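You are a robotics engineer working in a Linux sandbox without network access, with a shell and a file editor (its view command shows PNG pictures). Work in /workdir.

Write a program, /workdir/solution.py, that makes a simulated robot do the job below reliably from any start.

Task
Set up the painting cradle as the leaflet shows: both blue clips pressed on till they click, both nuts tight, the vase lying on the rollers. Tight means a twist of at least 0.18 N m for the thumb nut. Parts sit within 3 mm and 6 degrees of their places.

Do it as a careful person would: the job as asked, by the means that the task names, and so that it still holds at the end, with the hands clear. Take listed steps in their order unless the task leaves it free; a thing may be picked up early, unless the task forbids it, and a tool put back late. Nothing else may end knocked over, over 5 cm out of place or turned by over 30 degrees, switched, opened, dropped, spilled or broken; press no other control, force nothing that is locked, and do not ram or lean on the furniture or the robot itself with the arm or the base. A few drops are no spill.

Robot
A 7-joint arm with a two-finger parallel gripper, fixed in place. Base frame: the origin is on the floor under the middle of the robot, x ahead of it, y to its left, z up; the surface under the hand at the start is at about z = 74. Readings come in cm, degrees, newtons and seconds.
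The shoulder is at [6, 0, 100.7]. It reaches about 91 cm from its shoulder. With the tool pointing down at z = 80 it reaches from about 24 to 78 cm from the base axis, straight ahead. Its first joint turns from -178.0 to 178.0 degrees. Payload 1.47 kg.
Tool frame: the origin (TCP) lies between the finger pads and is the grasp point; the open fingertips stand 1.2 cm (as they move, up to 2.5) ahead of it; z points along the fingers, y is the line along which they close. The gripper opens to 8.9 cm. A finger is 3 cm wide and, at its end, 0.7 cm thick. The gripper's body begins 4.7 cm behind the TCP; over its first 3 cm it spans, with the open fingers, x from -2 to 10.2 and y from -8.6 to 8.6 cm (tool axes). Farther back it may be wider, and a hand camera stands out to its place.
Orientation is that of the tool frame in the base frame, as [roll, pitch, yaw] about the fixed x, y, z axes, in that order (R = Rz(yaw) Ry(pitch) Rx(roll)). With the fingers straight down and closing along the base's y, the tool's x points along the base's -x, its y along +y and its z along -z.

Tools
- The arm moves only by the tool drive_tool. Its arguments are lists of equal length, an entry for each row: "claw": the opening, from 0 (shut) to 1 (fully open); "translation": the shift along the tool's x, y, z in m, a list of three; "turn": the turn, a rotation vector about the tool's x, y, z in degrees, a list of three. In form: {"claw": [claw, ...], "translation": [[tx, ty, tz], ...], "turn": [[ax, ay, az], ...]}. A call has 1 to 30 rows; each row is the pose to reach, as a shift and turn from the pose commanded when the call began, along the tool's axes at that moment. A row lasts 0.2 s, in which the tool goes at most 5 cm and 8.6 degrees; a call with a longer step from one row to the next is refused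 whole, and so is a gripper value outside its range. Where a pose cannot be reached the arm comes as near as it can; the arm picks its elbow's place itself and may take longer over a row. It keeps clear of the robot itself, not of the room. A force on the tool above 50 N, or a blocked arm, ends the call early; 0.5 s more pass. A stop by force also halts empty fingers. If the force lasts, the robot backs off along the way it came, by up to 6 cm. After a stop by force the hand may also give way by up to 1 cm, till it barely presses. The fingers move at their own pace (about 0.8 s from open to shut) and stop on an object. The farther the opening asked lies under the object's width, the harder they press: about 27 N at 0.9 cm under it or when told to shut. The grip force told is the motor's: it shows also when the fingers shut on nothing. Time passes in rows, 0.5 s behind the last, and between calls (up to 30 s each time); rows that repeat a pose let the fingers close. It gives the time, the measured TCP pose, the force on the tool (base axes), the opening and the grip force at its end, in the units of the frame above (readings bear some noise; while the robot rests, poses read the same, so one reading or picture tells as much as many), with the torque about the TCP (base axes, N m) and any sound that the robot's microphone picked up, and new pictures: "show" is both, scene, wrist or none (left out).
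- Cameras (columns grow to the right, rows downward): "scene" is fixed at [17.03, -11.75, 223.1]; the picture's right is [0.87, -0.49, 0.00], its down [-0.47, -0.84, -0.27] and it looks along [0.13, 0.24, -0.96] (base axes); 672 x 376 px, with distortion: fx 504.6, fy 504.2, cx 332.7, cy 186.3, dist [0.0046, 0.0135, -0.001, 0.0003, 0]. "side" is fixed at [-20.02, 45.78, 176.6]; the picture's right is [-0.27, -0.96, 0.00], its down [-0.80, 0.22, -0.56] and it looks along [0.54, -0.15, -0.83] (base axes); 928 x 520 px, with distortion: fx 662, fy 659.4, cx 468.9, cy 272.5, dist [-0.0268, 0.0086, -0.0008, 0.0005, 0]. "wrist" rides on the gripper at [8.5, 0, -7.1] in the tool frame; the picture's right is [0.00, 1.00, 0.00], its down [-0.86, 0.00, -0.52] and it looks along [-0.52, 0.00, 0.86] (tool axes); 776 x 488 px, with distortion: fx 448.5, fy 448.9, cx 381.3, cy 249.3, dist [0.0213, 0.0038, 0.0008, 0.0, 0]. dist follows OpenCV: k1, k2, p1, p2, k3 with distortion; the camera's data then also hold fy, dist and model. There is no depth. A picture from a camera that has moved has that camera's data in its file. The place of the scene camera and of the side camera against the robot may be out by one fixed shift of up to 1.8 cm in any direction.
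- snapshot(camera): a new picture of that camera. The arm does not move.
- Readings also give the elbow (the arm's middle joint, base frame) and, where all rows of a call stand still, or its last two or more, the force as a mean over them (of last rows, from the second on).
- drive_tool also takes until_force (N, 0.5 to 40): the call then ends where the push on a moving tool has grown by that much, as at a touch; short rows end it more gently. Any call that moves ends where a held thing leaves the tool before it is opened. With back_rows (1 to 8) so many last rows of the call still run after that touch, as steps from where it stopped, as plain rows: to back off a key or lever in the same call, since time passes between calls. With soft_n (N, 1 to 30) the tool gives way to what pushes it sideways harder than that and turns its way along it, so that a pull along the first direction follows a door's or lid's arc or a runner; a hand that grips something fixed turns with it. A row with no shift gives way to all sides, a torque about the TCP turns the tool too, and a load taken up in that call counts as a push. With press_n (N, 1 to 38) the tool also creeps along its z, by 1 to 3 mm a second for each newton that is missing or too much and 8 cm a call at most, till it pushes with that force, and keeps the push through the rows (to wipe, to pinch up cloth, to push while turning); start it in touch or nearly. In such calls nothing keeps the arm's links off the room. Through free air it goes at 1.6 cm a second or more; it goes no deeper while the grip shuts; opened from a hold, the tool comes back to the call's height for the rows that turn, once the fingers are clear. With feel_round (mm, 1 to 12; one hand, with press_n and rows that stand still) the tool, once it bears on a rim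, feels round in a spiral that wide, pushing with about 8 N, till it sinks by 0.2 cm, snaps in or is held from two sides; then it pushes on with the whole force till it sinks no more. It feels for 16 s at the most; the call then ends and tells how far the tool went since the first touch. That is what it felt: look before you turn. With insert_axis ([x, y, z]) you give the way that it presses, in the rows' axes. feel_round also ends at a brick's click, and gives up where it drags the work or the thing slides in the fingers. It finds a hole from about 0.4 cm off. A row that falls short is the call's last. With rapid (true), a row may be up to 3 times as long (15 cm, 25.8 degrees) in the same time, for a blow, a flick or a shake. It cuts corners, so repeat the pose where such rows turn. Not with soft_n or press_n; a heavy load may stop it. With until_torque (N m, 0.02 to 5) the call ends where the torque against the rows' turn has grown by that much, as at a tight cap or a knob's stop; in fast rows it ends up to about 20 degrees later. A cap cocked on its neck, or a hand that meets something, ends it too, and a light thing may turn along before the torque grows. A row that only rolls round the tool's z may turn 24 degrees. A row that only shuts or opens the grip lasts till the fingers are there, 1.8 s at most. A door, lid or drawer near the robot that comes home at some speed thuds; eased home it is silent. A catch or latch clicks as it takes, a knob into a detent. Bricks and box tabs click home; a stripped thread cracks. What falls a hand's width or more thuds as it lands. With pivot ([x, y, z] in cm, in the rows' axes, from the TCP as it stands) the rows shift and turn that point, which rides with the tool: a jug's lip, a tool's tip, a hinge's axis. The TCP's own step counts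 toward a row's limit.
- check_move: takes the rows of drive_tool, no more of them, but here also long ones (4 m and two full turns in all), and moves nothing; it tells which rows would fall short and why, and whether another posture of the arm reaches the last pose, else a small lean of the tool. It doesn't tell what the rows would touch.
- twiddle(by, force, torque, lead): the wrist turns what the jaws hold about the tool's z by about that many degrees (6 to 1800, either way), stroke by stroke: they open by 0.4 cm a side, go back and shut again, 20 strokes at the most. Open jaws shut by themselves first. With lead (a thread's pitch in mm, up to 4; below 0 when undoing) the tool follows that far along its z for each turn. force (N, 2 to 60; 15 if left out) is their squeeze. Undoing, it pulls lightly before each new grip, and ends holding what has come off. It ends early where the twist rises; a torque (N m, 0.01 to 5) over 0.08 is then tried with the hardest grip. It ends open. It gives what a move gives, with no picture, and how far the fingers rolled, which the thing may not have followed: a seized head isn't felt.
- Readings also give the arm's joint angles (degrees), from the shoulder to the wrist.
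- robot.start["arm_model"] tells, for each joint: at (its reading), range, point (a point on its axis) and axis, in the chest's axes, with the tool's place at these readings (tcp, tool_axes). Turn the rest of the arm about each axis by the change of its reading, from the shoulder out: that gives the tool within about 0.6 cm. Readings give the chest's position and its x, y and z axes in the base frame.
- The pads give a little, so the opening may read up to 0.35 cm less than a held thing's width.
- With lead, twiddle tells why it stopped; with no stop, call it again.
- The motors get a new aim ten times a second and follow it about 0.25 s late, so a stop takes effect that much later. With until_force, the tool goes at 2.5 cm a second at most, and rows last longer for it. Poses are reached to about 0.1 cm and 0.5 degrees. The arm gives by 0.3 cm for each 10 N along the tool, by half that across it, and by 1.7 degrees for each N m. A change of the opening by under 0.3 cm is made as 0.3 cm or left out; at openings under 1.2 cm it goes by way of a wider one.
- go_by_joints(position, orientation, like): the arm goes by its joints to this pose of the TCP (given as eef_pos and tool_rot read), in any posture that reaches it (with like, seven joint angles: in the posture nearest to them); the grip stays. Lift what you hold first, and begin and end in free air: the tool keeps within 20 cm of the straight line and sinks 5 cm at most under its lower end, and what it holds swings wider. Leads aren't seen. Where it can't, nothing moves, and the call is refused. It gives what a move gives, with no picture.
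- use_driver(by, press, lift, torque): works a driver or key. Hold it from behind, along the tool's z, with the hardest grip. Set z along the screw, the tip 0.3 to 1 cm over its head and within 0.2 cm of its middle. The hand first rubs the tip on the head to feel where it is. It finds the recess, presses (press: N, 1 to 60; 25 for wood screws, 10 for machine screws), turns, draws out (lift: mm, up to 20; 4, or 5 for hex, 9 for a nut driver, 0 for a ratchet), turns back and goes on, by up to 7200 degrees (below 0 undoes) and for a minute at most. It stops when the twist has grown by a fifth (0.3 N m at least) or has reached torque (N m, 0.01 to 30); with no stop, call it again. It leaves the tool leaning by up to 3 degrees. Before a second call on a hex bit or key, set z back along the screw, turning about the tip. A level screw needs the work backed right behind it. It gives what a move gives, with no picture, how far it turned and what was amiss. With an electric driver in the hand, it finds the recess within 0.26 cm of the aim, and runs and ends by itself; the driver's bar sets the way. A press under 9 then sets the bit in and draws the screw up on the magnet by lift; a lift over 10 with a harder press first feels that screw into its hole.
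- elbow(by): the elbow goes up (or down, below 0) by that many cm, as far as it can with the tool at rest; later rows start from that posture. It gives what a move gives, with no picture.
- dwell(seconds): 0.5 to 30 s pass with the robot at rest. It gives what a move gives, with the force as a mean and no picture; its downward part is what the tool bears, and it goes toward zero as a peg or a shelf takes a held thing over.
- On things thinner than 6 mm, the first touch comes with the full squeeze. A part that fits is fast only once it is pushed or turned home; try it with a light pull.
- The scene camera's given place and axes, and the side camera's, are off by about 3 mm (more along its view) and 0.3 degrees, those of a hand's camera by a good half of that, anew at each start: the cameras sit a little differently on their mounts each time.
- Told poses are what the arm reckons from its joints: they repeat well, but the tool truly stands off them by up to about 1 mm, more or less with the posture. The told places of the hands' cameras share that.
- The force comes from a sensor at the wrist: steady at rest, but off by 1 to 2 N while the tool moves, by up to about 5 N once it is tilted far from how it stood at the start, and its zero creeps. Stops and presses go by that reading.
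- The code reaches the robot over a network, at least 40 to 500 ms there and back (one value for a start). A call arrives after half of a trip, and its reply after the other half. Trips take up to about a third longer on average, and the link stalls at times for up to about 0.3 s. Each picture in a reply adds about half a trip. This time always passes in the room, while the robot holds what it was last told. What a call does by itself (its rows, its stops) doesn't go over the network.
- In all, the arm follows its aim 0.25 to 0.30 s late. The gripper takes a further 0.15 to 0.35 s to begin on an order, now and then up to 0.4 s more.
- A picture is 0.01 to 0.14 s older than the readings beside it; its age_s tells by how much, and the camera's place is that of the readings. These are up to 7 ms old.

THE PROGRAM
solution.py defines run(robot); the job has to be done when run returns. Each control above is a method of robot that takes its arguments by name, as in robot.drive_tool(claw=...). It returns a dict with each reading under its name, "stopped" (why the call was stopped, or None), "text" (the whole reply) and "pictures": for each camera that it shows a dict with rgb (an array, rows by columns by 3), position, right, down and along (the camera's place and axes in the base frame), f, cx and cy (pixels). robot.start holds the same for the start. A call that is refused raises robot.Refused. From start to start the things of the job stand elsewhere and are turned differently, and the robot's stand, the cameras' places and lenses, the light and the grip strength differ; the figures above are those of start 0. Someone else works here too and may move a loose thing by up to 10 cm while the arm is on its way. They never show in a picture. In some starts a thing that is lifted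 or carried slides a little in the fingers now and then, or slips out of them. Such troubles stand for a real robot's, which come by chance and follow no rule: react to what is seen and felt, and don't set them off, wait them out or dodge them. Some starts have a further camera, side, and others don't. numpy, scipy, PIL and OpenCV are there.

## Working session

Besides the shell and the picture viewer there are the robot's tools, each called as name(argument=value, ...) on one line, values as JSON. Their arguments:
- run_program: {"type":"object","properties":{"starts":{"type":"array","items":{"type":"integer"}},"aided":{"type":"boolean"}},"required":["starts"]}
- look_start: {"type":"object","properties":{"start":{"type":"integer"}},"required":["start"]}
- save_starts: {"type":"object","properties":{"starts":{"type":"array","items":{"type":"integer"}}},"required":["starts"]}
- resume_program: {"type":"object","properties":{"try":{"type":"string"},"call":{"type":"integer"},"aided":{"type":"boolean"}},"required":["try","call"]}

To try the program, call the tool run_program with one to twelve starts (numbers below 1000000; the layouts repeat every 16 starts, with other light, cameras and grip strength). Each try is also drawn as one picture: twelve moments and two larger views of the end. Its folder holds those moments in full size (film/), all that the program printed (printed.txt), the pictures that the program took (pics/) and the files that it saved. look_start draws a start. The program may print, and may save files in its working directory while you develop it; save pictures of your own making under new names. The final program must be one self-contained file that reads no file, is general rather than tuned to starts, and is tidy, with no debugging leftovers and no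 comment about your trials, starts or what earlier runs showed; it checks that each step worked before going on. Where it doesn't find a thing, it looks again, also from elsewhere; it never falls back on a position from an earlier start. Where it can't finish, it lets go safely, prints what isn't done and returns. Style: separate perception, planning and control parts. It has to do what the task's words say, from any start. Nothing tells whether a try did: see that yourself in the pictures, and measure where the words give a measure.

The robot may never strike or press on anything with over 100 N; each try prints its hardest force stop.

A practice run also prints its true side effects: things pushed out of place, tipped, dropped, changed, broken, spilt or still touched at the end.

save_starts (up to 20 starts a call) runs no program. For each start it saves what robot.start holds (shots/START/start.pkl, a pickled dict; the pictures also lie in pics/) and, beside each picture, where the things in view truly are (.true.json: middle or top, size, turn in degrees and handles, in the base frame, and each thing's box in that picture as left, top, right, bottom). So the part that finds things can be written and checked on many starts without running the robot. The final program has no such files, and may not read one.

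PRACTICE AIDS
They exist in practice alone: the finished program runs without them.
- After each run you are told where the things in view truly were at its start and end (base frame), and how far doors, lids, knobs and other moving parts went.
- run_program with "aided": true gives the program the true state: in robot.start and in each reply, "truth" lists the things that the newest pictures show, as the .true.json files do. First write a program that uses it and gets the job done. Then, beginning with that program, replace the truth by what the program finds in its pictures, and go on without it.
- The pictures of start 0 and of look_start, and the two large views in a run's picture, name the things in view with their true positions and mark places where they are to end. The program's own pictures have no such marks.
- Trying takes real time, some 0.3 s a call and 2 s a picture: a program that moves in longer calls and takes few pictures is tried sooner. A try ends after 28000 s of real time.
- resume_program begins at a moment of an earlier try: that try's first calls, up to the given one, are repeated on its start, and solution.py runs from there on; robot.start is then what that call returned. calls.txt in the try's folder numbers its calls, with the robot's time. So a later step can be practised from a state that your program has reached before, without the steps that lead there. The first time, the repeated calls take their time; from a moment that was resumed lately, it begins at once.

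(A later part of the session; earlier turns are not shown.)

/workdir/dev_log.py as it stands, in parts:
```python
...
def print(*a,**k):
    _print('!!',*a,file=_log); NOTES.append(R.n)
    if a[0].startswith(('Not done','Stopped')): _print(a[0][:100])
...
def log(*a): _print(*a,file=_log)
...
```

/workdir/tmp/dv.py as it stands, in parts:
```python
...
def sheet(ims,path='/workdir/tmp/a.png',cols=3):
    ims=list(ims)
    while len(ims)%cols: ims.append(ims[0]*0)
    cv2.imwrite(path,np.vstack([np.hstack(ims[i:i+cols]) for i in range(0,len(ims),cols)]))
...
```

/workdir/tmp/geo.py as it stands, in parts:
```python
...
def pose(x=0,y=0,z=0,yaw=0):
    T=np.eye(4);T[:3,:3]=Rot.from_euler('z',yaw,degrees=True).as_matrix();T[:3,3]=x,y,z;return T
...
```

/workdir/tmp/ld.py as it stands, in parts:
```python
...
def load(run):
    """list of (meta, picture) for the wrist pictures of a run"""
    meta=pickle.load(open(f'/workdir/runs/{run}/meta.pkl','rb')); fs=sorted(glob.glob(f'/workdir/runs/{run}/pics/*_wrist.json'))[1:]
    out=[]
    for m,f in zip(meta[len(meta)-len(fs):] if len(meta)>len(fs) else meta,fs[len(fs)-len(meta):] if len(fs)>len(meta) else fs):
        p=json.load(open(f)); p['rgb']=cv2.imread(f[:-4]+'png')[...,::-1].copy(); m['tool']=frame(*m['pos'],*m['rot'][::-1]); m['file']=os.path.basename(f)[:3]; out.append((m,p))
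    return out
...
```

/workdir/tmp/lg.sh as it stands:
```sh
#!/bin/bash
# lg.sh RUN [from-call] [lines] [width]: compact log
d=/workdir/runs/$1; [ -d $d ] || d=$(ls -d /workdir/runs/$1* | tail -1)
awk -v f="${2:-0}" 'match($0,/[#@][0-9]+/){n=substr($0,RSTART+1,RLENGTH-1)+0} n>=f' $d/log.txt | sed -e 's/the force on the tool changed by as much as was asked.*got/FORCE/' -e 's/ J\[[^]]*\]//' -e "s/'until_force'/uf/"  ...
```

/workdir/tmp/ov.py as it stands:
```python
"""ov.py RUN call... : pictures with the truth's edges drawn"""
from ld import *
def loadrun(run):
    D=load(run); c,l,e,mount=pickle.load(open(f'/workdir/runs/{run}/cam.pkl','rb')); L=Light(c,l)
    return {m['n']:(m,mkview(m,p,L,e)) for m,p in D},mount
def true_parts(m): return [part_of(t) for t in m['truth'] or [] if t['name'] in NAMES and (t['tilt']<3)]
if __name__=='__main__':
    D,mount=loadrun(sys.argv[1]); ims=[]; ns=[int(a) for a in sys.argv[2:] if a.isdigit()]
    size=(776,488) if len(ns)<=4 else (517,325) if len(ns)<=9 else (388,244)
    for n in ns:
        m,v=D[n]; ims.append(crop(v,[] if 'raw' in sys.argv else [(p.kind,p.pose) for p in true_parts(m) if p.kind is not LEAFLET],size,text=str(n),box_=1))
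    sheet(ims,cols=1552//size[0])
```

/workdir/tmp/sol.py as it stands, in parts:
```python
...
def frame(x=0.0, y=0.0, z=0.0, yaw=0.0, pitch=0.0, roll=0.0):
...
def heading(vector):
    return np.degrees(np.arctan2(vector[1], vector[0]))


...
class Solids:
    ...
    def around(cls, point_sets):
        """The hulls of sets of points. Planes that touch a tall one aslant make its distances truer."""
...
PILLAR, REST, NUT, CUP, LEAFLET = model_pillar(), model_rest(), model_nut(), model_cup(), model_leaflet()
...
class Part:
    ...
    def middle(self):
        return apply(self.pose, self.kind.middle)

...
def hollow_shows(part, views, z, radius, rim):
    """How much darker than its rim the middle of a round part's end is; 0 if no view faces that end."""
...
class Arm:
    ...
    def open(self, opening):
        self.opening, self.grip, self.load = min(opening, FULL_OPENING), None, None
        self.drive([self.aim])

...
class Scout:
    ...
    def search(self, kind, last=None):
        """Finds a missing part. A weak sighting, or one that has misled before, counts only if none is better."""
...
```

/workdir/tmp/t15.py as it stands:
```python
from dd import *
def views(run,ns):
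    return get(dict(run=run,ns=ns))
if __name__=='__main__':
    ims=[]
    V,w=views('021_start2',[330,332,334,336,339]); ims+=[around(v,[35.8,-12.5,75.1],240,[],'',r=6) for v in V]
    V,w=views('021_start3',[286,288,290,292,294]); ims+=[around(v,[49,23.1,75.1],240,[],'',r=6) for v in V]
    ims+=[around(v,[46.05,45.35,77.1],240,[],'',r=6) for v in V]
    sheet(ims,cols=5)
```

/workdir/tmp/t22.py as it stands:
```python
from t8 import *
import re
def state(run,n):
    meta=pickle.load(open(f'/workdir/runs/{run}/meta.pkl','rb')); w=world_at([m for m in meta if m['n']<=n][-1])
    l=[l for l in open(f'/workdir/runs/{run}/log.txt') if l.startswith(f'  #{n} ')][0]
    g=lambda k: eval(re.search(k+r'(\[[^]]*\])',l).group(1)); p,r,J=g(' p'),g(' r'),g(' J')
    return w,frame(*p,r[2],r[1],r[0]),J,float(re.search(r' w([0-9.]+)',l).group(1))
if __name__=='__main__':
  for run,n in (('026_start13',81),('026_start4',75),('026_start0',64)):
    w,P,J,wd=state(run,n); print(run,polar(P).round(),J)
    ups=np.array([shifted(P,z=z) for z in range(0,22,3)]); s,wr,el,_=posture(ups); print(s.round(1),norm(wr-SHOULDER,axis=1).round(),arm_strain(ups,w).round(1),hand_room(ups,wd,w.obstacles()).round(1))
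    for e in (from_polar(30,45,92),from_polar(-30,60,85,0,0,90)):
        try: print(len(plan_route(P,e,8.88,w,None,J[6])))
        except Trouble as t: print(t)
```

```bash
cd /workdir; cat tmp/dd.py tmp/t8.py tmp/ld.py; cat dev_mess.py
```

```text
"""drop cases"""
from t8 import *
TN={v.name:k for k,v in NAMES.items()}
def cases(pattern='0[2-9]*'):
    out=[]
    for d in sorted(glob.glob('/workdir/runs/019*'))+sorted(glob.glob('/workdir/runs/'+pattern)):
        run=os.path.basename(d)
        if not os.path.exists(d+'/meta.pkl'): continue
        meta=pickle.load(open(d+'/meta.pkl','rb'))
        for lab,g in itertools.groupby(meta,lambda m:m['label']):
            if lab.startswith('drop'):
                g=list(g); a=lab[5:].replace('|',' ').split(); kind=' '.join(a[:-3]); spot=np.array(a[-3:],float)
                ts=[t for m in g for t in m['truth'] or [] if t['name']==TN[kind]]; w=world_at(g[0])
                ts=[t for t in ts if not any(p.kind.name==kind and norm(p.middle-t['centre'])<.8 for p in w.parts())]
                t=min(ts,key=lambda t:norm(t['centre']-spot)) if ts else None
                out.append(dict(run=run,ns=[m['n'] for m in g],kind=kind,spot=spot,t=t))
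    return out
def get(c):
    D=load(c['run']); cc,l,e,mount=pickle.load(open(f"/workdir/runs/{c['run']}/cam.pkl",'rb')); L=Light(cc,l)
    ms=[(m,p) for m,p in D if m['n'] in c['ns']]
    return [mkview(m,p,L,e) for m,p in ms],world_at(ms[0][0])
def around(v,centre,size,parts=(),text='',r=8):
    c=v.project(np.array(centre,float)); h=r*v.focus[0]/norm(v.eye-centre); sc=size/2/h
    M=np.array([[sc,0,size/2-sc*c[0]],[0,sc,size/2-sc*c[1]]])
    im=cv2.warpAffine(np.clip(255*(v.rgb[...,::-1]/(1.7*v.light.level))**.8,0,255).astype(np.uint8),M,(size,size))
    for p in parts:
        for u in v.project(apply(p.pose,visible_edges(p.kind,p.pose,v,NOTHING,4.0)[0])): cv2.circle(im,tuple(((M@[*u,1])*16).astype(int).tolist()),10,(0,255,0),-1,cv2.LINE_AA,4)
    cv2.putText(im,text,(3,12),0,.42,(0,255,255),1); return im
if __name__=='__main__':
    C=cases(); pickle.dump(C,open('cases.pkl','wb')); ims=[]
    for i,c in enumerate(C):
        V,w=get(c); t=c['t']
        ims.append(around(V[0],t['centre'] if t else c['spot'],190,text=f"{i} {c['kind'].split()[-1]} "+(f"t{t['tilt']} d{norm((t['centre']-c['spot'])[:2]):.0f}" if t else 'none')))
    sheet(ims,cols=8)
from ov import *
K={k.name:k for k in NAMES.values()}
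def world_at(m):
    tp,th,bp,P,done=m['world']; st=leaflet_steps()
    return World(Table(tp,th),Part(BASE,bp),[Part(K[n],p,s) for n,p,s in P],[st[i] for i in done])
if __name__=='__main__':
  for run in ('019_start6','019_start4','019_start5'):
    D,_=loadrun(run); ns=[n for n in sorted(D) if D[n][0]['world'] is None or len(D[n][0]['world'][3])<3]; views=[D[n][1] for n in ns[:2]+ns[7:]]
    w=world_at(D[sorted(D)[len(ns)]][0]); w.things=[t for t in w.things if t.kind not in(VASE,NUT,PILLAR)]
    print([t['centre'] for n in ns for t in D[n][0]['truth'] if 'vase' in t['name']][0])
    for g in guesses(VASE,1,views,w)[:3]:
        r=refit(g,views,w.solids(),1.0); print(g.middle,g.score,r.middle,r.score)
import sys; sys.path.insert(0,'/workdir/tmp')
from tw import *
import glob,os
def load(run):
    """list of (meta, picture) for the wrist pictures of a run"""
    meta=pickle.load(open(f'/workdir/runs/{run}/meta.pkl','rb')); fs=sorted(glob.glob(f'/workdir/runs/{run}/pics/*_wrist.json'))[1:]
    out=[]
    for m,f in zip(meta[len(meta)-len(fs):] if len(meta)>len(fs) else meta,fs[len(fs)-len(meta):] if len(fs)>len(meta) else fs):
        p=json.load(open(f)); p['rgb']=cv2.imread(f[:-4]+'png')[...,::-1].copy(); m['tool']=frame(*m['pos'],*m['rot'][::-1]); m['file']=os.path.basename(f)[:3]; out.append((m,p))
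    return out
def mkview(m,p,light,err=np.zeros(6)): return View(p,light,err,finger_solids(round(m['width'],1)).grown(.15).at(m['tool']))
def truth_of(data):
    T={}
    for m,p in data:
        for t in m['truth'] or []:
            T[(t['name'],tuple(np.round(np.array(t['centre'])/1.5)))]=t
    P=[]
    for t in T.values():
        q=part_of(t)
        if not any(o.kind is q.kind and gap(o.pose,q.pose)<1 for o in P): P.append(q)
    return P
SURV=[os.path.basename(d) for d in sorted(glob.glob('/workdir/runs/00[67]_start*'),key=lambda d:int(d.split('start')[1])) if os.path.exists(d+'/meta.pkl')]

UPSIDE=frame(pitch=180); UPSIDE_X=frame(roll=180)
MESS={0:[(CUP,[ON_END,UPSIDE]),(NUT,[ON_END]),(PAN,[ON_END,UPSIDE]),(PILLAR,[ON_END])],
      1:[(CUP,[ON_END]),(NUT,[ON_END,UPSIDE]),(CLIP,[ON_SIDE,UPSIDE_X]),(VASE,[ON_END])],
      2:[(CHEEK,[ON_END,ON_SIDE]),(CLIP,[ON_SIDE]),(CUP,[ON_END]),(PILLAR,[ON_END]),(ROLLER,[AS_LAID_OUT])]}
_assemble=Job.assemble
def _mess(s):
    w=s.world; moved=[]
    for kind,stances in MESS[MESSKEY(w)]:
        try:
            part=min(w.of(kind),key=lambda p:abs(norm((p.middle-SHOULDER)[:2])-48))
            for stance in stances:
                tr=next((t for spot in free_spots(w,part,stance,5) for places in [placings(kind,stance,spot)] if (t:=plan_transfer(part,places,w) or (kind in (NUT,CLIP) and plan_transfer(part,shifted(places,z=1.2),w)))),None)
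                if not tr: log('!! MESS no plan',kind.name); break
                s.carry_out(tr)
                if w.lost: p=w.lost.pop(); w.things.append(Part(p.kind,shifted(p.pose,z=w.table.z-p.corners[:,2].min())))
                part=w.things[-1]
            moved.append(part)
        except Trouble as e: log('!! MESS',e); s.empty_hand()
    for part in moved:
        w.things.remove(part); w.lost.append(Part(part.kind,shifted(part.pose,3,-2,5)))
    log('!! MESSED')
    _assemble(s)
def MESSKEY(w): return min(range(3),key=lambda i:0 if False else norm(w.of(PAN)[0].middle[:2]-[(60,10.8),(66.2,18.4),(45.4,-27.3)][i])) if False else int(w.of(CUP)[0].middle[0]/5+.5)%3
Job.assemble=_mess
```

```bash
cd /workdir; tmp/lg.sh 027_start4 636 16 230; cd tmp; export OMP_NUM_THREADS=1 OPENBLAS_NUM_THREADS=1; cat > t24.py <<'E'
from t22 import *
w,P,J,wd=state('027_start4',346)
for t in w.things: print(t.kind.name,t.middle.round(1),round(t.score,2))
print(w.base.pose[:3,3],w.table.pose[:3,3],w.table.half,heading(w.table.pose[:3,0]))
E
python t24.py
```

```text
  #636 elbow 0 {'by': 30} t1821 p[64.33,-40.67,86.88] r[-180.0,-14.8,-35.9] F[-0.2,0.1,0.9] w4.88 g0.0 out of reach,approached as far as the arm can: row 1
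    @637 sight rest pillar s0.98 n61 d[ 0.01 -0.05 -0.   -0.   -0.   -0.  ] err[ 0.02 -0.03  0.11] 0.0 tilt0
  #638 d2  t1822 p[64.64,-40.88,85.85] r[179.9,-14.9,-35.9] F[-0.3,-0.1,1.0] w4.88 g0.1 
  #639 d21 {uf: 8} t1824 p[65.23,-41.16,83.24] r[179.9,-14.9,-35.9] F[-0.3,-0.2,1.1] w4.88 g0.1 out of reach,approached as far as the arm can: row 10 (row 10: joint 1 at its end (1 is at the shoulder); short by 0.3 cm and 0.0 degr
    @640 sight rest pillar s0.92 n75 d[ 0.   -0.01 -0.    0.   -0.    0.  ] err[ 0.02 -0.04  0.11] 0.0 tilt0
  #641 d1  t1826 p[65.23,-41.14,83.22] r[179.9,-14.9,-35.9] F[-0.3,0.0,1.1] w1.76 g0.0 
  #642 d1  t1827 p[65.22,-41.14,83.29] r[179.9,-14.9,-35.9] F[-0.3,0.1,1.0] w4.75 g0.1 
  #643 d4  t1829 p[64.38,-40.65,86.83] r[179.9,-15.1,-36.0] F[-0.4,0.0,0.7] w4.75 g0.1 
! take @643 Trouble: the fingers did not close on the part
!! rest pillar: the fingers did not close on the part
> search @643 rest pillar rest pillar
> look_for @643 rest pillar [ 66.1 -41.9  77. ] rest pillar
  #644 d22  t1834 p[58.74,-44.03,91.71] r[-163.0,0.0,-124.2] F[-0.1,0.0,0.9] w8.84 g0.0 
  #645 elbow 0 {'by': 30} t1835 p[58.67,-44.0,91.72] r[-163.0,0.0,-124.2] F[-0.4,-0.2,1.1] w8.84 g0.1 out of reach,approached as far as the arm can: row 1
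  #647 d14  t1838 p[58.94,-44.46,91.65] r[-162.9,-0.1,-119.1] F[-0.4,0.0,1.0] w8.84 g0.1 out of reach,approached as far as the arm can: row 4 (row 4: joint 1 at its end (1 is at the shoulder); short by 0.4 cm and 4.0 degrees)
  #648 d6  t1838 p[58.91,-44.46,91.63] r[-162.5,0.1,-117.7] F[-0.2,0.1,1.1] w8.84 g0.1 out of reach,approached as far as the arm can: row 1 (row 1: joint 1 at its end (1 is at the shoulder); short by 0.5 cm and 5.0 degrees)
leaflet [72.5 -8.7 87.3] 0.62
cheek holder [69.1 22.3 75.1] 0.82
roller holder [46.9 22.7 74.8] 0.7
hand rest [31.1  6.7 74.7] 1.0
vase [ 32.5 -20.6  80.2] 0.7
thumb nut [ 34.  -14.4  75. ] 1.0
thumb nut [ 39.7 -24.5  75. ] 0.98
rest pillar [ 71.4 -38.4  77. ] 0.94
brush cup [ 35.5 -40.5  75.9] 0.68
rest pillar [ 71.4 -38.4  77. ] 0.94
[46.996 -2.984 74.111] [54.5   -2.5   74.111] [60. 29.] -90.00000000000001
```

```bash
cd /workdir; tmp/lg.sh 027_start4 0 2000 170 | grep -v '^  #' | grep -n -i 'pillar\|MESS' | head -30
```

```text
15:    @41 find rest pillar [([66.1, -41.9, 77.0], 0.99), ([71.4, -38.4, 77.0], 0.98)]
21:!! MESS no plan slotted cheek
27:!! MESS the keeper clip does not show where it was
32:!! MESS no plan rest pillar
39:!! MESSED
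43:    @96 review 0s ['slotted cheek', 'keeper clip', 'rest pillar', 'rubber roller']
47:    @107 review 1s ['keeper clip', 'rest pillar', 'rubber roller']
49:> search @107 rest pillar rest pillar
50:> look_for @107 rest pillar [ 69.1 -43.9  82. ] rest pillar
51:    @120 review 0s ['rest pillar', 'rubber roller']
52:    @120 find_fallen 5s FOUND rest pillar [ 71.42 -38.43  77.  ] mytilt0 s0.94  err[ 0.02 -0.03  0.1 ] -0.0 tilt0
160:!! rest pillar: the hand does not get at the rest pillar
161:> search @349 rest pillar rest pillar
162:> look_for @349 rest pillar [ 71.4 -38.4  77. ] rest pillar
163:    @360 review 0s ['rest pillar', 'rest pillar']
164:    @360 find_fallen 5s FOUND rest pillar [ 71.43 -38.42  77.01] mytilt0 s0.88 confirmed err[ 0.03 -0.02  0.11] -0.0 tilt0
165:> search @360 rest pillar rest pillar
166:> look_for @360 rest pillar [ 71.4 -38.4  77. ] rest pillar
167:    @372 review 0s ['rest pillar']
168:    @372 find_fallen 5s FOUND rest pillar [ 71.44 -38.42  77.  ] mytilt0 s0.98 confirmed err[ 0.04 -0.02  0.1 ] -0.0 tilt0
170:!! rest pillar: the hand does not get at the rest pillar
171:> search @372 rest pillar rest pillar
172:> look_for @372 rest pillar [ 71.4 -38.4  77. ] rest pillar
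173:    @384 review 0s ['rest pillar', 'rest pillar']
174:    @384 find_fallen 5s FOUND rest pillar [ 71.42 -38.42  77.01] mytilt0 s0.90 confirmed err[ 0.02 -0.02  0.11] -0.0 tilt0
175:> search @384 rest pillar rest pillar
176:> look_for @384 rest pillar [ 71.4 -38.4  77. ] rest pillar
177:    @397 review 0s ['rest pillar']
178:    @397 find_fallen 5s FOUND rest pillar [ 71.42 -38.42  77.  ] mytilt0 s0.97 confirmed err[ 0.02 -0.02  0.1 ] -0.0 tilt0
180:!! rest pillar: the hand does not get at the rest pillar
```

```bash
cd /workdir; grep -E '^  #(5|6|7)[0-9][0-9] ' runs/027_start4/log.txt | sed -E 's/^  (#[0-9]+) ([a-z]+).* p(\[[^]]*\]) r(\[[^]]*\]).* J(\[[^]]*\]).*/\1 \2 \3 \4 \5/' | awk 'NR%5==0' | head -70; for r in runs/02[0-9]*; do echo -n "$r "; grep -c 'joint 1 at its end' $r/log.txt; done
```

```text
#507 drive [34.76,47.83,89.66] [-179.7,18.5,-45.7] [172,-47,-105,106,-33,57,122]
#514 elbow [24.28,48.24,91.53] [-180.0,-46.5,69.1] [161,-14,-100,134,-121,5,106]
#522 drive [34.43,46.59,90.29] [162.3,-31.6,96.2] [15,7,43,139,3,0,-38]
#529 drive [51.82,35.55,92.94] [156.6,-13.6,104.2] [55,9,-17,124,13,21,-74]
#536 drive [58.66,48.02,90.55] [-145.9,-14.8,24.0] [54,43,-29,79,63,58,-27]
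#544 drive [62.73,-12.43,91.4] [-166.6,-15.7,-45.4] [47,27,-65,116,45,39,0]
#552 drive [68.59,-34.7,92.79] [164.0,-17.5,48.1] [-43,38,14,77,7,46,-82]
#560 drive [48.15,-39.9,90.85] [-161.4,-11.6,-109.3] [4,18,-48,119,21,28,50]
#568 drive [50.85,-54.29,88.91] [-149.8,9.4,-169.1] [-10,44,-47,95,44,26,97]
#576 drive [61.03,-51.99,90.92] [149.7,-10.3,17.8] [-19,46,-32,79,25,30,-70]
#585 drive [34.18,22.95,97.85] [156.4,-32.4,38.4] [26,-43,25,161,-22,34,34]
#594 drive [56.71,-37.41,96.83] [-180.0,-51.0,-36.0] [-41,12,7,128,10,-12,-10]
#602 drive [74.06,49.81,98.18] [179.7,-46.0,36.4] [45,54,-16,56,22,26,-11]
#609 drive [34.77,47.76,89.62] [180.0,18.9,-45.8] [98,29,-54,104,48,66,70]
#617 drive [12.46,49.16,83.62] [116.6,-4.8,133.8] [145,19,-49,140,-111,38,75]
#624 drive [46.59,39.55,90.53] [-176.2,-26.6,6.5] [-60,-38,104,122,42,30,13]
#632 drive [63.62,50.08,90.67] [145.9,-14.8,139.4] [-123,-48,150,74,62,44,-133]
#639 drive [65.23,-41.16,83.24] [179.9,-14.9,-35.9] [-176,-84,91,69,91,78,-29]
#645 elbow [58.67,-44.0,91.72] [-163.0,0.0,-124.2] [-175,-60,104,81,69,69,52]
#651 elbow [63.22,-39.79,93.09] [-180.0,-31.3,-34.8] [-174,-39,130,95,51,33,-32]
#659 drive [64.45,-40.74,86.68] [-180.0,-15.0,-36.1] [-174,-74,98,71,80,75,-29]
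#666 drive [65.15,-41.11,83.73] [180.0,-15.0,-35.6] [-176,-83,91,69,90,78,-30]
#672 drive [58.95,-44.44,91.62] [-162.6,-0.5,-117.4] [-175,-73,90,78,86,81,42]
#678 elbow [66.73,-37.86,93.05] [167.0,-15.1,12.6] [-176,-53,120,75,55,59,-69]
#685 drive [64.91,-38.13,91.05] [169.6,-11.2,19.8] [-172,-73,92,72,84,82,-84]
#692 drive [65.76,-40.95,82.29] [-179.8,-15.1,-59.9] [-175,-88,88,66,89,78,-1]
#698 drive [59.07,-44.41,91.68] [-163.0,-0.2,-120.0] [-175,-72,91,78,84,80,46]
#704 drive [66.71,-37.85,92.97] [166.9,-15.2,12.7] [-175,-52,120,75,55,59,-69]
#711 elbow [65.59,-39.27,86.48] [180.0,20.0,101.9] [-175,-61,121,72,41,56,-150]
#718 drive [38.9,-18.97,88.39] [180.0,15.6,86.3] [-106,-69,76,144,60,67,-155]
#724 drive [40.91,8.32,81.92] [179.8,20.1,72.0] [-28,5,50,139,-24,53,-33]
#731 drive [68.03,-39.17,85.1] [-180.0,30.0,-167.9] [-45,48,12,76,22,40,114]
#736 drive [40.78,-14.45,92.63] [179.9,30.2,-102.0] [-65,-6,26,131,31,72,48]
#743 drive [33.6,-0.32,83.3] [-179.8,25.0,-69.6] [-49,-15,35,154,34,60,30]
#749 drive [40.79,-7.47,89.59] [179.8,24.9,-90.3] [-56,-10,30,139,30,65,47]
#756 drive [39.79,-24.45,83.72] [-179.7,0.0,-77.8] [-59,2,23,138,-1,39,42]
#764 drive [35.76,-7.44,88.88] [180.0,-0.2,6.2] [-37,-29,23,156,14,52,-31]
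#770 twidd [40.82,7.97,85.69] [179.7,-0.7,169.1] [-57,-30,69,146,37,52,175]
#776 drive [34.33,-14.09,83.11] [180.0,-4.9,-144.0] [-56,-17,33,156,7,40,114]
#783 drive [47.58,-28.48,77.17] [179.9,-5.0,-34.7] [-56,24,21,125,-18,29,13]
#789 drive [47.48,-28.53,76.75] [-180.0,0.1,-34.4] [-56,26,22,120,-16,36,11]
#797 drive [40.83,-14.03,86.35] [180.0,-0.1,-89.9] [-53,-10,31,145,8,44,62]
runs/020_start0 0
runs/020_start12 2
runs/020_start4 0
runs/020_start7 0
runs/021_start0 0
runs/021_start1 0
runs/021_start2 0
runs/021_start3 0
runs/022_start0 0
runs/022_start1 8
runs/022_start13 0
runs/023_start1 runs/024_start1 runs/025_start1 runs/026_start0 0
runs/026_start13 0
runs/026_start4 0
runs/027_start13 0
runs/027_start4 11
runs/027_start5 0grep: runs/023_start1/log.txt: No such file or directory
grep: runs/024_start1/log.txt: No such file or directory
grep: runs/025_start1/log.txt: No such file or directory
```

```bash
cd /workdir/tmp; export OMP_NUM_THREADS=1 OPENBLAS_NUM_THREADS=1; cat > t25.py <<'E'
import re,glob,numpy as np,pickle
from collections import Counter
s=pickle.load(open('/workdir/shots/0/start.pkl','rb')); m=s['arm_model']
print(type(m), m.keys() if hasattr(m,'keys') else '')
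try:
    for j in m['joints']: print(j)
except Exception as e: print(m)
C=Counter()
for f in sorted(glob.glob('/workdir/runs/0[12]*/log.txt')):
    Js=[];lim=Counter()
    for l in open(f):
        g=re.search(r' J(\[[^]]*\])',l)
        if g: Js.append(eval(g.group(1)))
        if l.startswith('  #') and ' drive' in l:
            for k in set(re.findall(r'joint (\d) at its end',l)): lim[k]+=1
    if len(Js)<50: continue
    Js=np.array(Js); print(f.split('/')[3],len(Js),'J1',Js[:,0].min(),Js[:,0].max(),'J3',Js[:,2].min(),Js[:,2].max(),'J5',Js[:,4].min(),Js[:,4].max(),'n|J3|>90',(abs(Js[:,2])>90).sum(),dict(lim))
E
python t25.py
```

```text
<class 'dict'> dict_keys(['at', 'range', 'point', 'axis', 'slides', 'tcp', 'tool_axes'])
{'at': [79.61, -46.85, -59.04, 121.56, -38.84, 87.78, -147.34], 'range': [[-175.0, 175.0], [-116.0, 118.0], [-175.0, 175.0], [-3.0, 181.0], [-175.0, 175.0], [-95.0, 178.0], [-175.0, 175.0]], 'point': [[6.0, 0.0, 0.0], [6.0, 0.0, 0.0], [2.14, -21.03, 20.04], [6.91, -20.02, 22.01], [38.54, -5.53, 26.74], [38.54, -5.53, 26.74], [44.96, -1.44, 17.04]], 'axis': [[0.0, 0.0, 1.0], [-0.9836, 0.1803, 0.0], [-0.1316, -0.7176, 0.6839], [-0.4002, 0.6697, 0.6256], [0.8416, 0.5387, -0.0382], [-0.5392, 0.8422, -0.0015], [0.0013, -0.0009, -1.0]], 'slides': [False, False, False, False, False, False, False], 'tcp': [44.97, -1.46, 2.06], 'tool_axes': [[-1.0, 0.0005, -0.0013], [0.0005, 1.0, -0.0009], [0.0013, -0.0009, -1.0]]}
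011_start8 61 J1 -159 23 J3 9 171 J5 -31 29 n|J3|>90 54 {}
012_start8 81 J1 -132 23 J3 9 162 J5 -38 51 n|J3|>90 75 {}
013_start8 132 J1 -132 23 J3 9 161 J5 -39 85 n|J3|>90 111 {}
014_start8 172 J1 -132 26 J3 -6 164 J5 -38 61 n|J3|>90 122 {}
017_start0 188 J1 -6 119 J3 -54 34 J5 -30 49 n|J3|>90 0 {}
017_start1 165 J1 -65 52 J3 1 120 J5 -38 51 n|J3|>90 2 {}
017_start2 138 J1 -60 88 J3 -61 46 J5 -99 33 n|J3|>90 0 {}
017_start3 141 J1 -103 94 J3 2 176 J5 -60 51 n|J3|>90 11 {}
018_start0 181 J1 -49 121 J3 -54 91 J5 -30 49 n|J3|>90 2 {}
018_start1 96 J1 -65 93 J3 -12 122 J5 -45 55 n|J3|>90 3 {}
018_start2 110 J1 -43 88 J3 -61 54 J5 -66 29 n|J3|>90 0 {}
018_start3 185 J1 -116 135 J3 -57 173 J5 -126 56 n|J3|>90 16 {}
019_start1 202 J1 -65 67 J3 -25 134 J5 -48 54 n|J3|>90 4 {}
019_start2 60 J1 -38 88 J3 -61 46 J5 -44 29 n|J3|>90 0 {}
019_start3 213 J1 -99 134 J3 -56 173 J5 -120 57 n|J3|>90 10 {}
019_start4 176 J1 -64 44 J3 -54 64 J5 -41 48 n|J3|>90 0 {}
019_start5 178 J1 -67 79 J3 -31 128 J5 -36 53 n|J3|>90 2 {}
019_start6 177 J1 -75 101 J3 -10 145 J5 -122 37 n|J3|>90 5 {}
020_start0 155 J1 -131 85 J3 -54 159 J5 -55 84 n|J3|>90 38 {}
020_start12 127 J1 -175 45 J3 -5 168 J5 -43 89 n|J3|>90 110 {'1': 2}
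020_start4 185 J1 -174 34 J3 -14 153 J5 -50 94 n|J3|>90 81 {}
020_start7 184 J1 -90 86 J3 -58 77 J5 -130 41 n|J3|>90 0 {}
021_start0 269 J1 -28 94 J3 -61 53 J5 -43 41 n|J3|>90 0 {}
021_start1 455 J1 -147 57 J3 -19 158 J5 -56 67 n|J3|>90 84 {}
021_start2 242 J1 -76 173 J3 -127 60 J5 -84 45 n|J3|>90 18 {}
021_start3 205 J1 -113 94 J3 -14 171 J5 -129 41 n|J3|>90 132 {}
022_start1 1385 J1 -163 176 J3 -157 176 J5 -164 175 n|J3|>90 374 {'1': 8}
022_start13 57 J1 -64 19 J3 -24 37 J5 -44 46 n|J3|>90 0 {}
026_start0 343 J1 -59 85 J3 -75 80 J5 -156 135 n|J3|>90 0 {'7': 4}
026_start13 56 J1 -72 28 J3 -14 47 J5 -50 42 n|J3|>90 0 {}
026_start4 51 J1 -65 34 J3 -15 46 J5 -51 28 n|J3|>90 0 {}
027_start13 365 J1 -77 67 J3 -51 48 J5 -73 51 n|J3|>90 0 {}
027_start4 570 J1 -176 174 J3 -126 175 J5 -123 95 n|J3|>90 72 {'1': 11}
027_start5 312 J1 -31 85 J3 -43 71 J5 -59 37 n|J3|>90 0 {}
```

```bash
cd /workdir/tmp; export OMP_NUM_THREADS=1 OPENBLAS_NUM_THREADS=1; for r in 027_start5 027_start13 026_start0 022_start1 027_start4; do grep -h 'FOUND brush' ../runs/$r/log.txt | sed "s/^/$r/" | cut -c1-150; done; cat > t26.py <<'E'
from t15 import *
def last5(run,n):
    meta=pickle.load(open(f'/workdir/runs/{run}/meta.pkl','rb')); ms=[m for m in meta if m['n']<=n][-5:]
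    V,w=views(run,[m['n'] for m in ms]); return V,w,ms
if __name__=='__main__':
  ims=[]
  for run,n in (('027_start5',86),('027_start13',124),('026_start0',70)):
    V,w,ms=last5(run,n); t=[t for m in ms for t in m['truth'] if 'cup' in t['name']][-1]; print(t)
    ims+=[around(v,t['centre'],300,[],'',r=4.5) for v in V]
  sheet(ims,cols=5)
E
python t26.py
```

```text
027_start5    @86 find_fallen 7s FOUND brush cup [ 65.54 -11.63  75.81] mytilt90 s0.85  err[-0.06 -0.03  0.01] -0.0 tilt90
027_start13    @124 find_fallen 6s FOUND brush cup [ 38.99 -44.29  75.79] mytilt90 s0.78  err[-0.11  0.01 -0.01] -0.0 tilt90
026_start0    @70 find_fallen 3s FOUND brush cup [ 68.89 -15.27  75.74] mytilt90 s0.86  err[-0.21  0.03 -0.06] 0.0 tilt90
022_start1    @96 find_fallen 6s FOUND brush cup [48.83 -1.05 75.78] mytilt90 s0.86  err[ 0.13  0.05 -0.02] 0.0 tilt90
{'name': 'brush cup', 'centre': [65.6, -11.6, 75.8], 'size': [3.6, 3.6, 4.8], 'yaw': 79.0, 'tilt': 90, 'foot_top_z': [73.3, 78.3]}
{'name': 'brush cup', 'centre': [39.1, -44.3, 75.8], 'size': [3.6, 3.6, 4.8], 'yaw': 36.0, 'tilt': 90, 'foot_top_z': [73.3, 78.3]}
{'name': 'brush cup', 'centre': [69.1, -15.3, 75.8], 'size': [3.6, 3.6, 4.8], 'yaw': 76.0, 'tilt': 90, 'foot_top_z': [73.3, 78.3]}
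```

View /workdir/tmp/a.png

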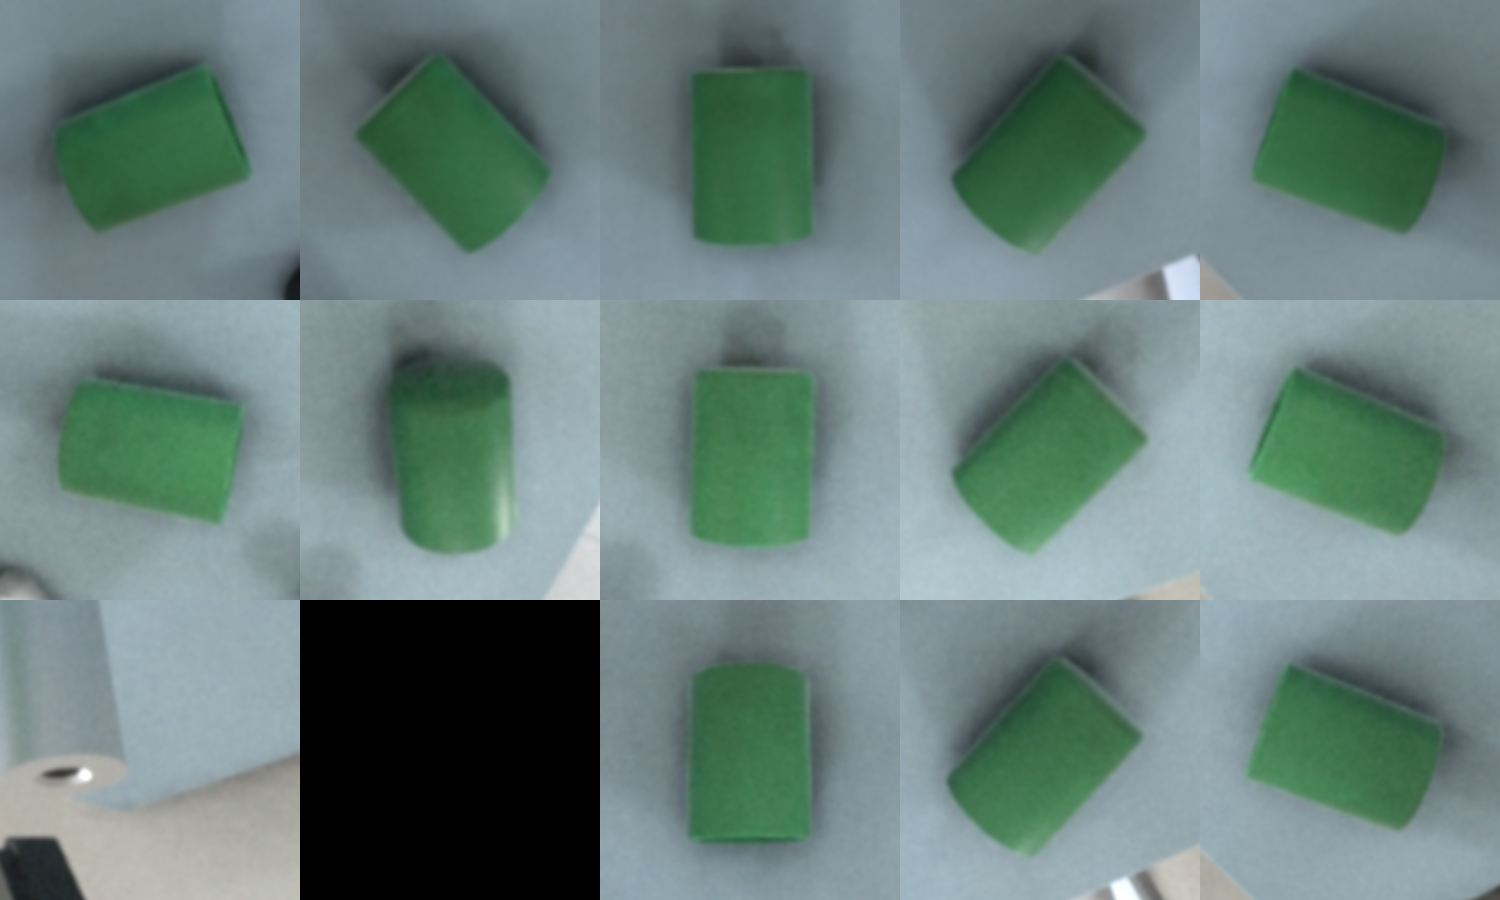

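```bash
cd /workdir/tmp; export OMP_NUM_THREADS=1 OPENBLAS_NUM_THREADS=1; cat > t27.py <<'E'
from t15 import *
import re
ims=[]
for d in sorted(glob.glob('/workdir/runs/019*')+glob.glob('/workdir/runs/02*')):
    run=os.path.basename(d)
    if not os.path.exists(d+'/meta.pkl') or not os.path.exists(d+'/cam.pkl'): continue
    meta=pickle.load(open(d+'/meta.pkl','rb'))
    sel={}
    for m in meta:
        if not m['world'] or m['held']: continue
        for t in m['truth'] or []:
            if 'cup' in t['name'] and t['tilt'] in (0,1,179,180):
                d_=norm(np.subtract(t['centre'],m['pos']))
                if d_<22: sel.setdefault((t['tilt']>90,t['centre'][2]>77),[]).append((m['n'],t))
    for key,l in sel.items():
        try: V,w=views(run,[n for n,t in l[:4]])
        except Exception as e: print(run,e); continue
        out=[]
        for v,(n,t) in zip(V,l):
            p=Part(CUP,frame(*np.subtract(t['centre'],[0,0,2.4])))
            out.append(round(float(hollow_shows(p,[v],4.8,1.1,1.71)),2))
        print(run,key,out)
        if len(V): ims.append(around(V[0],l[0][1]['centre'],190,[],f"{run[1:3]}_{run[9:]} {'INV' if key[0] else ''} {out[0]}",r=4.5))
sheet(ims[:40],cols=8)
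E
python t27.py
```

```text
019_start1 (False, False) [0.0, 0.0, 0.0, 0.0]
019_start1 (False, True) [0.61, 0.0]
019_start3 (False, False) [0.0, 0.58, 0.0, 0.0]
019_start3 (False, True) [0.42, 0.0]
019_start4 (False, False) [0.0, 0.0, 0.0, 0.0]
019_start5 (False, False) [0.0, 0.0, 0.0, 0.57]
019_start5 (False, True) [0.62]
019_start6 (False, False) [0.49, 0.0, 0.0, 0.48]
020_start0 (False, False) [0.0, 0.0, 0.0, 0.0]
020_start12 (False, False) [0.0, 0.0, 0.0, 0.0]
020_start12 (False, True) [0.63, 0.64, 0.66, 0.61]
020_start4 (False, False) [0.0, 0.0, 0.0, 0.63]
020_start4 (False, True) [0.6, 0.58, 0.6, 0.5]
020_start7 (False, False) [0.0, 0.0, 0.51, 0.54]
021_start0 (False, False) [0.0, 0.0, 0.0, 0.0]
021_start0 (False, True) [0.59, 0.58, 0.61, 0.65]
021_start1 (False, False) [0.0, 0.0, 0.0, 0.0]
021_start1 (False, True) [0.63, 0.62, 0.64, 0.68]
021_start3 (False, False) [0.58, 0.0, 0.0, 0.0]
022_start0 (False, False) [0.48, 0.0, 0.0]
022_start1 (False, False) [0.5, 0.0, 0.0]
022_start13 (False, False) [0.57, 0.0, 0.0]
026_start0 (False, False) [0.49]
026_start0 (False, True) [0.53, 0.0, 0.0, 0.55]
026_start13 (False, False) [0.57]
026_start4 (False, False) [0.55]
027_start13 (False, False) [0.58]
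027_start13 (False, True) [0.53, 0.0, 0.48, 0.57]
027_start4 (False, False) [0.55]
027_start4 (False, True) [0.48, 0.0]
027_start5 (False, False) [0.57]
027_start5 (True, False) [0.0, -0.79, 0.0]
027_start5 (True, True) [-0.43, 0.0]
```

View /workdir/tmp/a.png

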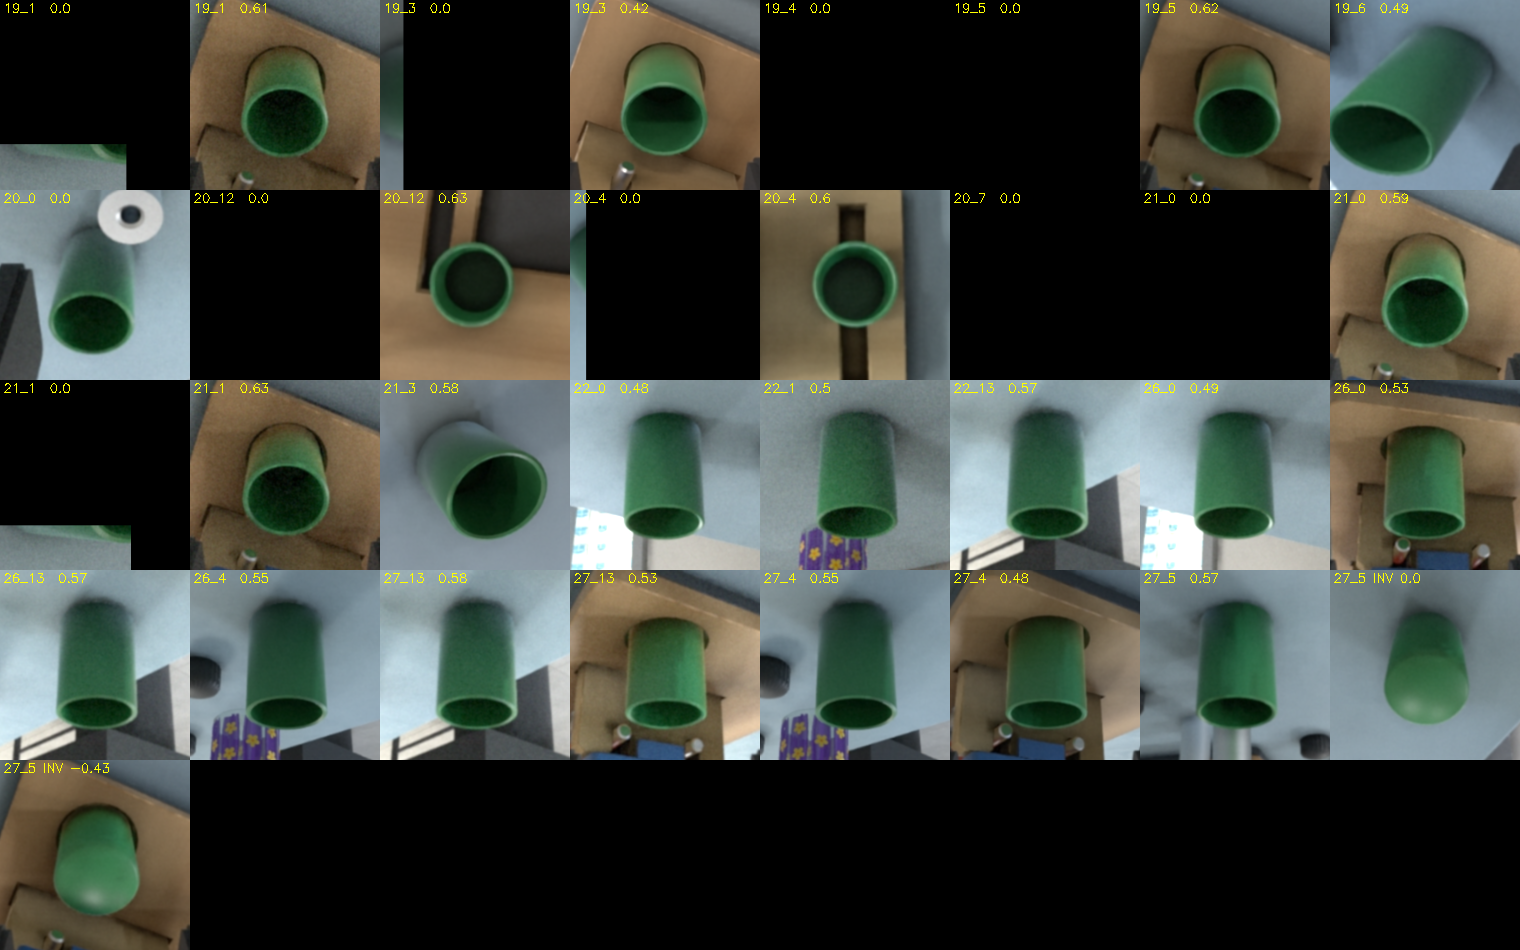

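```bash
cd /workdir; grep -H ' vase ' runs/02*/log.txt | grep -E 'fit_in_place|sight|take vase s|FOUND|INHAND|inspect|check' | sed -e 's/runs.//' -e 's/.log.txt: *//' -e 's/  */ /g' | cut -c1-150 | head -70; cat tmp/t20.py
```

```text
020_start0@239 sight vase s0.00 d[0. 0. 0. 0. 0. 0.] err[-0.22 -0.11 0.16] 0.0 tilt0
020_start12@194 sight vase s0.00 d[0. 0. 0. 0. 0. 0.] err[0.14 0.03 0.04] 0.0 tilt0
020_start4@262 sight vase s0.71 d[ 0.07 -0.26 0. 0. -0. 0. ] err[ 0.12 -0.18 0.2 ] -0.0 tilt0
020_start4@266 sight_held vase s0.79 d[ 0.09 -0.07 -0.04 0.04 0.37 -0.11] err[ 0.05 -0.22 0.16] -0.0 tilt0
020_start7@262 sight vase s0.73 d[ 0.09 -0.33 0. -0. 0. 0. ] err[ 0.19 -0.08 0.15] -0.0 tilt0
020_start7@266 sight_held vase s0.77 d[-0.01 0.05 -0.03 0.02 0.06 -0.01] err[ 0.18 -0.13 0.12] -0.0 tilt0
021_start0@399 sight vase s0.71 n52 d[ 0.05 0.06 -0. 0. 0. -0. ] err[-0.12 -0.06 0.16] 0.0 tilt0
021_start0@407 INHAND vase off[-0.09 -0.02 0.21] tilt90 
021_start0@412 _check vase s0.69 n52 d[-0.13 0.04 -0. -0. -0. -0.19] err[-0.03 -0.02 0.13] -0.0 tilt90
021_start0@422 inspect vase s0.61 n253 d[-0.06 -0. 0. 1.05 -0.31 0.31] err[ 0.02 -0.01 0.13] 0.0 tilt90
021_start1@609 sight vase s0.73 n51 d[ 0.04 -0.08 -0. 0. 0. 0. ] err[0.01 0.01 0.11] 0.0 tilt0
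021_start1@617 INHAND vase off[ 0. 0.04 -0.03] tilt90 
021_start1@622 _check vase s0.72 n53 d[ 0.27 -0.29 -0. -0. -0. -0.16] err[ 0.23 -0.27 0.18] -0.0 tilt90
021_start1@632 inspect vase s0.61 n253 d[ 0.24 0.01 -0.1 1.52 0.29 2.34] err[0.17 0. 0.08] 0.0 tilt90
021_start1@634 sight vase s0.72 n95 d[-0.01 -0.23 -0. -0. -0. -2.85] err[ 0.16 -0.22 0.08] 0.0 tilt90
021_start1@641 INHAND vase off[0.3 0.01 0.07] tilt89 SLID
021_start1@646 _check vase s0.70 n95 d[ 0.05 -0.05 0. 0. 0. -0.88] err[ 0.18 -0.15 0.18] -0.0 tilt90
021_start1@658 inspect vase s0.62 n254 d[ 0.05 0.18 -0.03 3.5 -3.29 2.03] err[0.18 0.08 0.16] 0.0 tilt90
022_start13@77 sight vase s0.57 n78 d[-0.04 0.1 0. 0. -0. 0. ] err[-0.02 -0.08 0.19] -0.0 tilt0
026_start0@429 sight vase s0.70 n52 d[ 0.02 0.05 0. 0. -0. 0. ] err[-0.15 -0.02 0.17] 0.0 tilt0
026_start0@445 sight vase s0.81 n88 d[ 0.27 -0.23 -0. 0. 0. 0. ] err[ 0.13 -0.27 0.17] -0.0 tilt0
026_start0@452 INHAND vase off[-0.01 0.01 0.37] tilt90 SLID
026_start0@467 fit_in_place vase s0.56 n252 d[-0.15 0.11 -0. -0. -0. -0. ] err[-0.06 -0.03 0.24] 0.0 tilt90
026_start0@467 fit_in_place vase s0.59 n254 d[-0.11 0.07 -0.07 2.21 -3.19 -0.19] err[-0.02 -0.06 0.17] -0.0 tilt90
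026_start0@469 sight vase s0.73 n94 d[ 0.19 -0.17 -0. 0. 0. -0.02] err[ 0.12 -0.19 0.24] 0.0 tilt90
026_start0@475 INHAND vase off[0.03 0.03 0.19] tilt90 
026_start0@490 fit_in_place vase s0.61 n250 d[-0.04 0.01 -0. 0. -0. -0. ] err[-0.06 -0.01 0.24] 0.0 tilt90
026_start0@490 fit_in_place vase s0.57 n253 d[-0.04 0. -0.16 3.39 -3.03 0.05] err[-0.06 -0.03 0.08] 0.0 tilt90
027_start13@84 sight vase s0.64 n78 d[ 0.01 0. 0. 0. -0. -0. ] err[-0.01 -0.11 0.2 ] -0.0 tilt0
027_start13@113 find_fallen 9s FOUND vase [ 44.45 -20.01 79.99] mytilt0 s0.78 err[-0.05 -0.11 -0.01] 0.0 tilt0
027_start13@466 sight vase s0.67 n82 d[-0.1 0.01 0. -0. -0. -0. ] err[-0.11 -0.06 -0.01] 0.0 tilt0
027_start13@473 INHAND vase off[0.01 0.03 0.01] tilt90 
027_start13@488 fit_in_place vase s0.61 n250 d[ 0.08 -0.29 -0. -0. 0. 0. ] err[-0.07 -0.28 0.27] -0.0 tilt90
027_start13@488 fit_in_place vase s0.61 n251 d[ 0.11 -0.14 -0.17 1.11 0.22 0.46] err[-0.03 -0.12 0.1 ] -0.0 tilt90
027_start13@490 sight vase s0.57 n91 d[ 0. -0.09 0. 0. 0. 0.2 ] err[-0.07 -0.37 0.27] -0.0 tilt90
027_start13@508 find_fallen 11s FOUND vase [54.21 1.36 82.82] mytilt90 s0.64 err[-0.09 -0.24 0.12] 0.0 tilt90
027_start13@510 sight vase s0.63 n90 d[ 0.01 -0.29 0. 0. 0. 0.25] err[-0.08 -0.53 0.12] -0.0 tilt90
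027_start13@516 INHAND vase off[ 0.48 -0.03 0.07] tilt90 SLID
027_start13@531 fit_in_place vase s0.52 n252 d[ 0.04 0.27 -0. -0. 0. -0. ] err[-0.02 -0.22 0.27] -0.0 tilt90
027_start13@531 fit_in_place vase s0.53 n253 d[ 0.07 0.33 -0.19 -0.19 -30.36 -0.04] err[ 0.02 -0.16 0.09] -0.0 tilt90
027_start4@819 sight vase s0.82 n90 d[ 0.14 -0.31 -0. 0. 0. 0. ] err[ 0.21 -0.25 0.16] -0.0 tilt0
027_start4@826 INHAND vase off[-0.04 -0.02 0.39] tilt90 SLID
027_start4@841 fit_in_place vase s0.63 n255 d[ 0.01 0.16 -0. -0. -0. -0. ] err[ 0.01 -0.02 0.23] 0.0 tilt90
027_start4@841 fit_in_place vase s0.65 n256 d[ 0.05 0.11 -0.18 1.64 -30.09 0.17] err[ 0.05 -0.08 0.05] 0.0 tilt90
027_start5@427 sight vase s0.58 n41 d[-0.03 -0.06 0. -0. -0. -0. ] err[-0.08 -0.15 0.2 ] 0.0 tilt0
027_start5@434 INHAND vase off[-0.03 0.01 0.14] tilt90 
027_start5@448 fit_in_place vase s0.62 n247 d[-0.08 0.11 0. 0. 0. -0. ] err[ 0.01 -0. 0.27] -0.0 tilt90
027_start5@448 fit_in_place vase s0.62 n251 d[ 0.05 0.01 -0.11 -1.71 0.51 0.52] err[ 0.14 -0.11 0.16] 0.0 tilt90
from t15 import *
C=pickle.load(open('cases.pkl','rb')); S=[]
for i in (27,37):
    V,w=get(C[i]); S.append((V,w,pickle.load(open(f'found/{i}.pkl','rb'))[1],C[i]['t']['centre'],[]))
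for d in sorted(glob.glob('/workdir/runs/02[1-9]*')):
    run=os.path.basename(d); meta=pickle.load(open(d+'/meta.pkl','rb'))
    for lab,g in itertools.groupby(meta,lambda m:m['label']):
        if lab=='inspect|13':
            g=list(g); V,w=views(run,[m['n'] for m in g]); st=[s for s in w.done if s.kind is VASE]
            S.append((V,w,w.fitted(st[0]).pose,[t['centre'] for t in g[-1]['truth'] if 'vase' in t['name']][0],st))
ims=[]
for V,w,pose,tc,st in S:
    b=w.screens(without=st); out=[]
    for kind,sp in ((VASE,UNTURNED),(VASE,ANY_HEIGHT),(VASE,FREE),(GLASS,UNTURNED)):
        q=refit(Part(kind,pose),V,b,.7,sp); e=q.middle-tc; ax=pose[:3,2]; out.append(f'{q.score:.2f} ax{e@ax:.2f} side{e@np.cross(UP,ax):.2f} z{e[2]:.2f}')
    print(' | '.join(out)); T=shifted(pose,*(tc-Part(VASE,pose).middle))
    ims+=[around(v,tc,380,[Part(VASE,T),Part(GLASS,T)],'',r=7.5) for v in V[1:3]]
sheet(ims[:8],cols=4)
```

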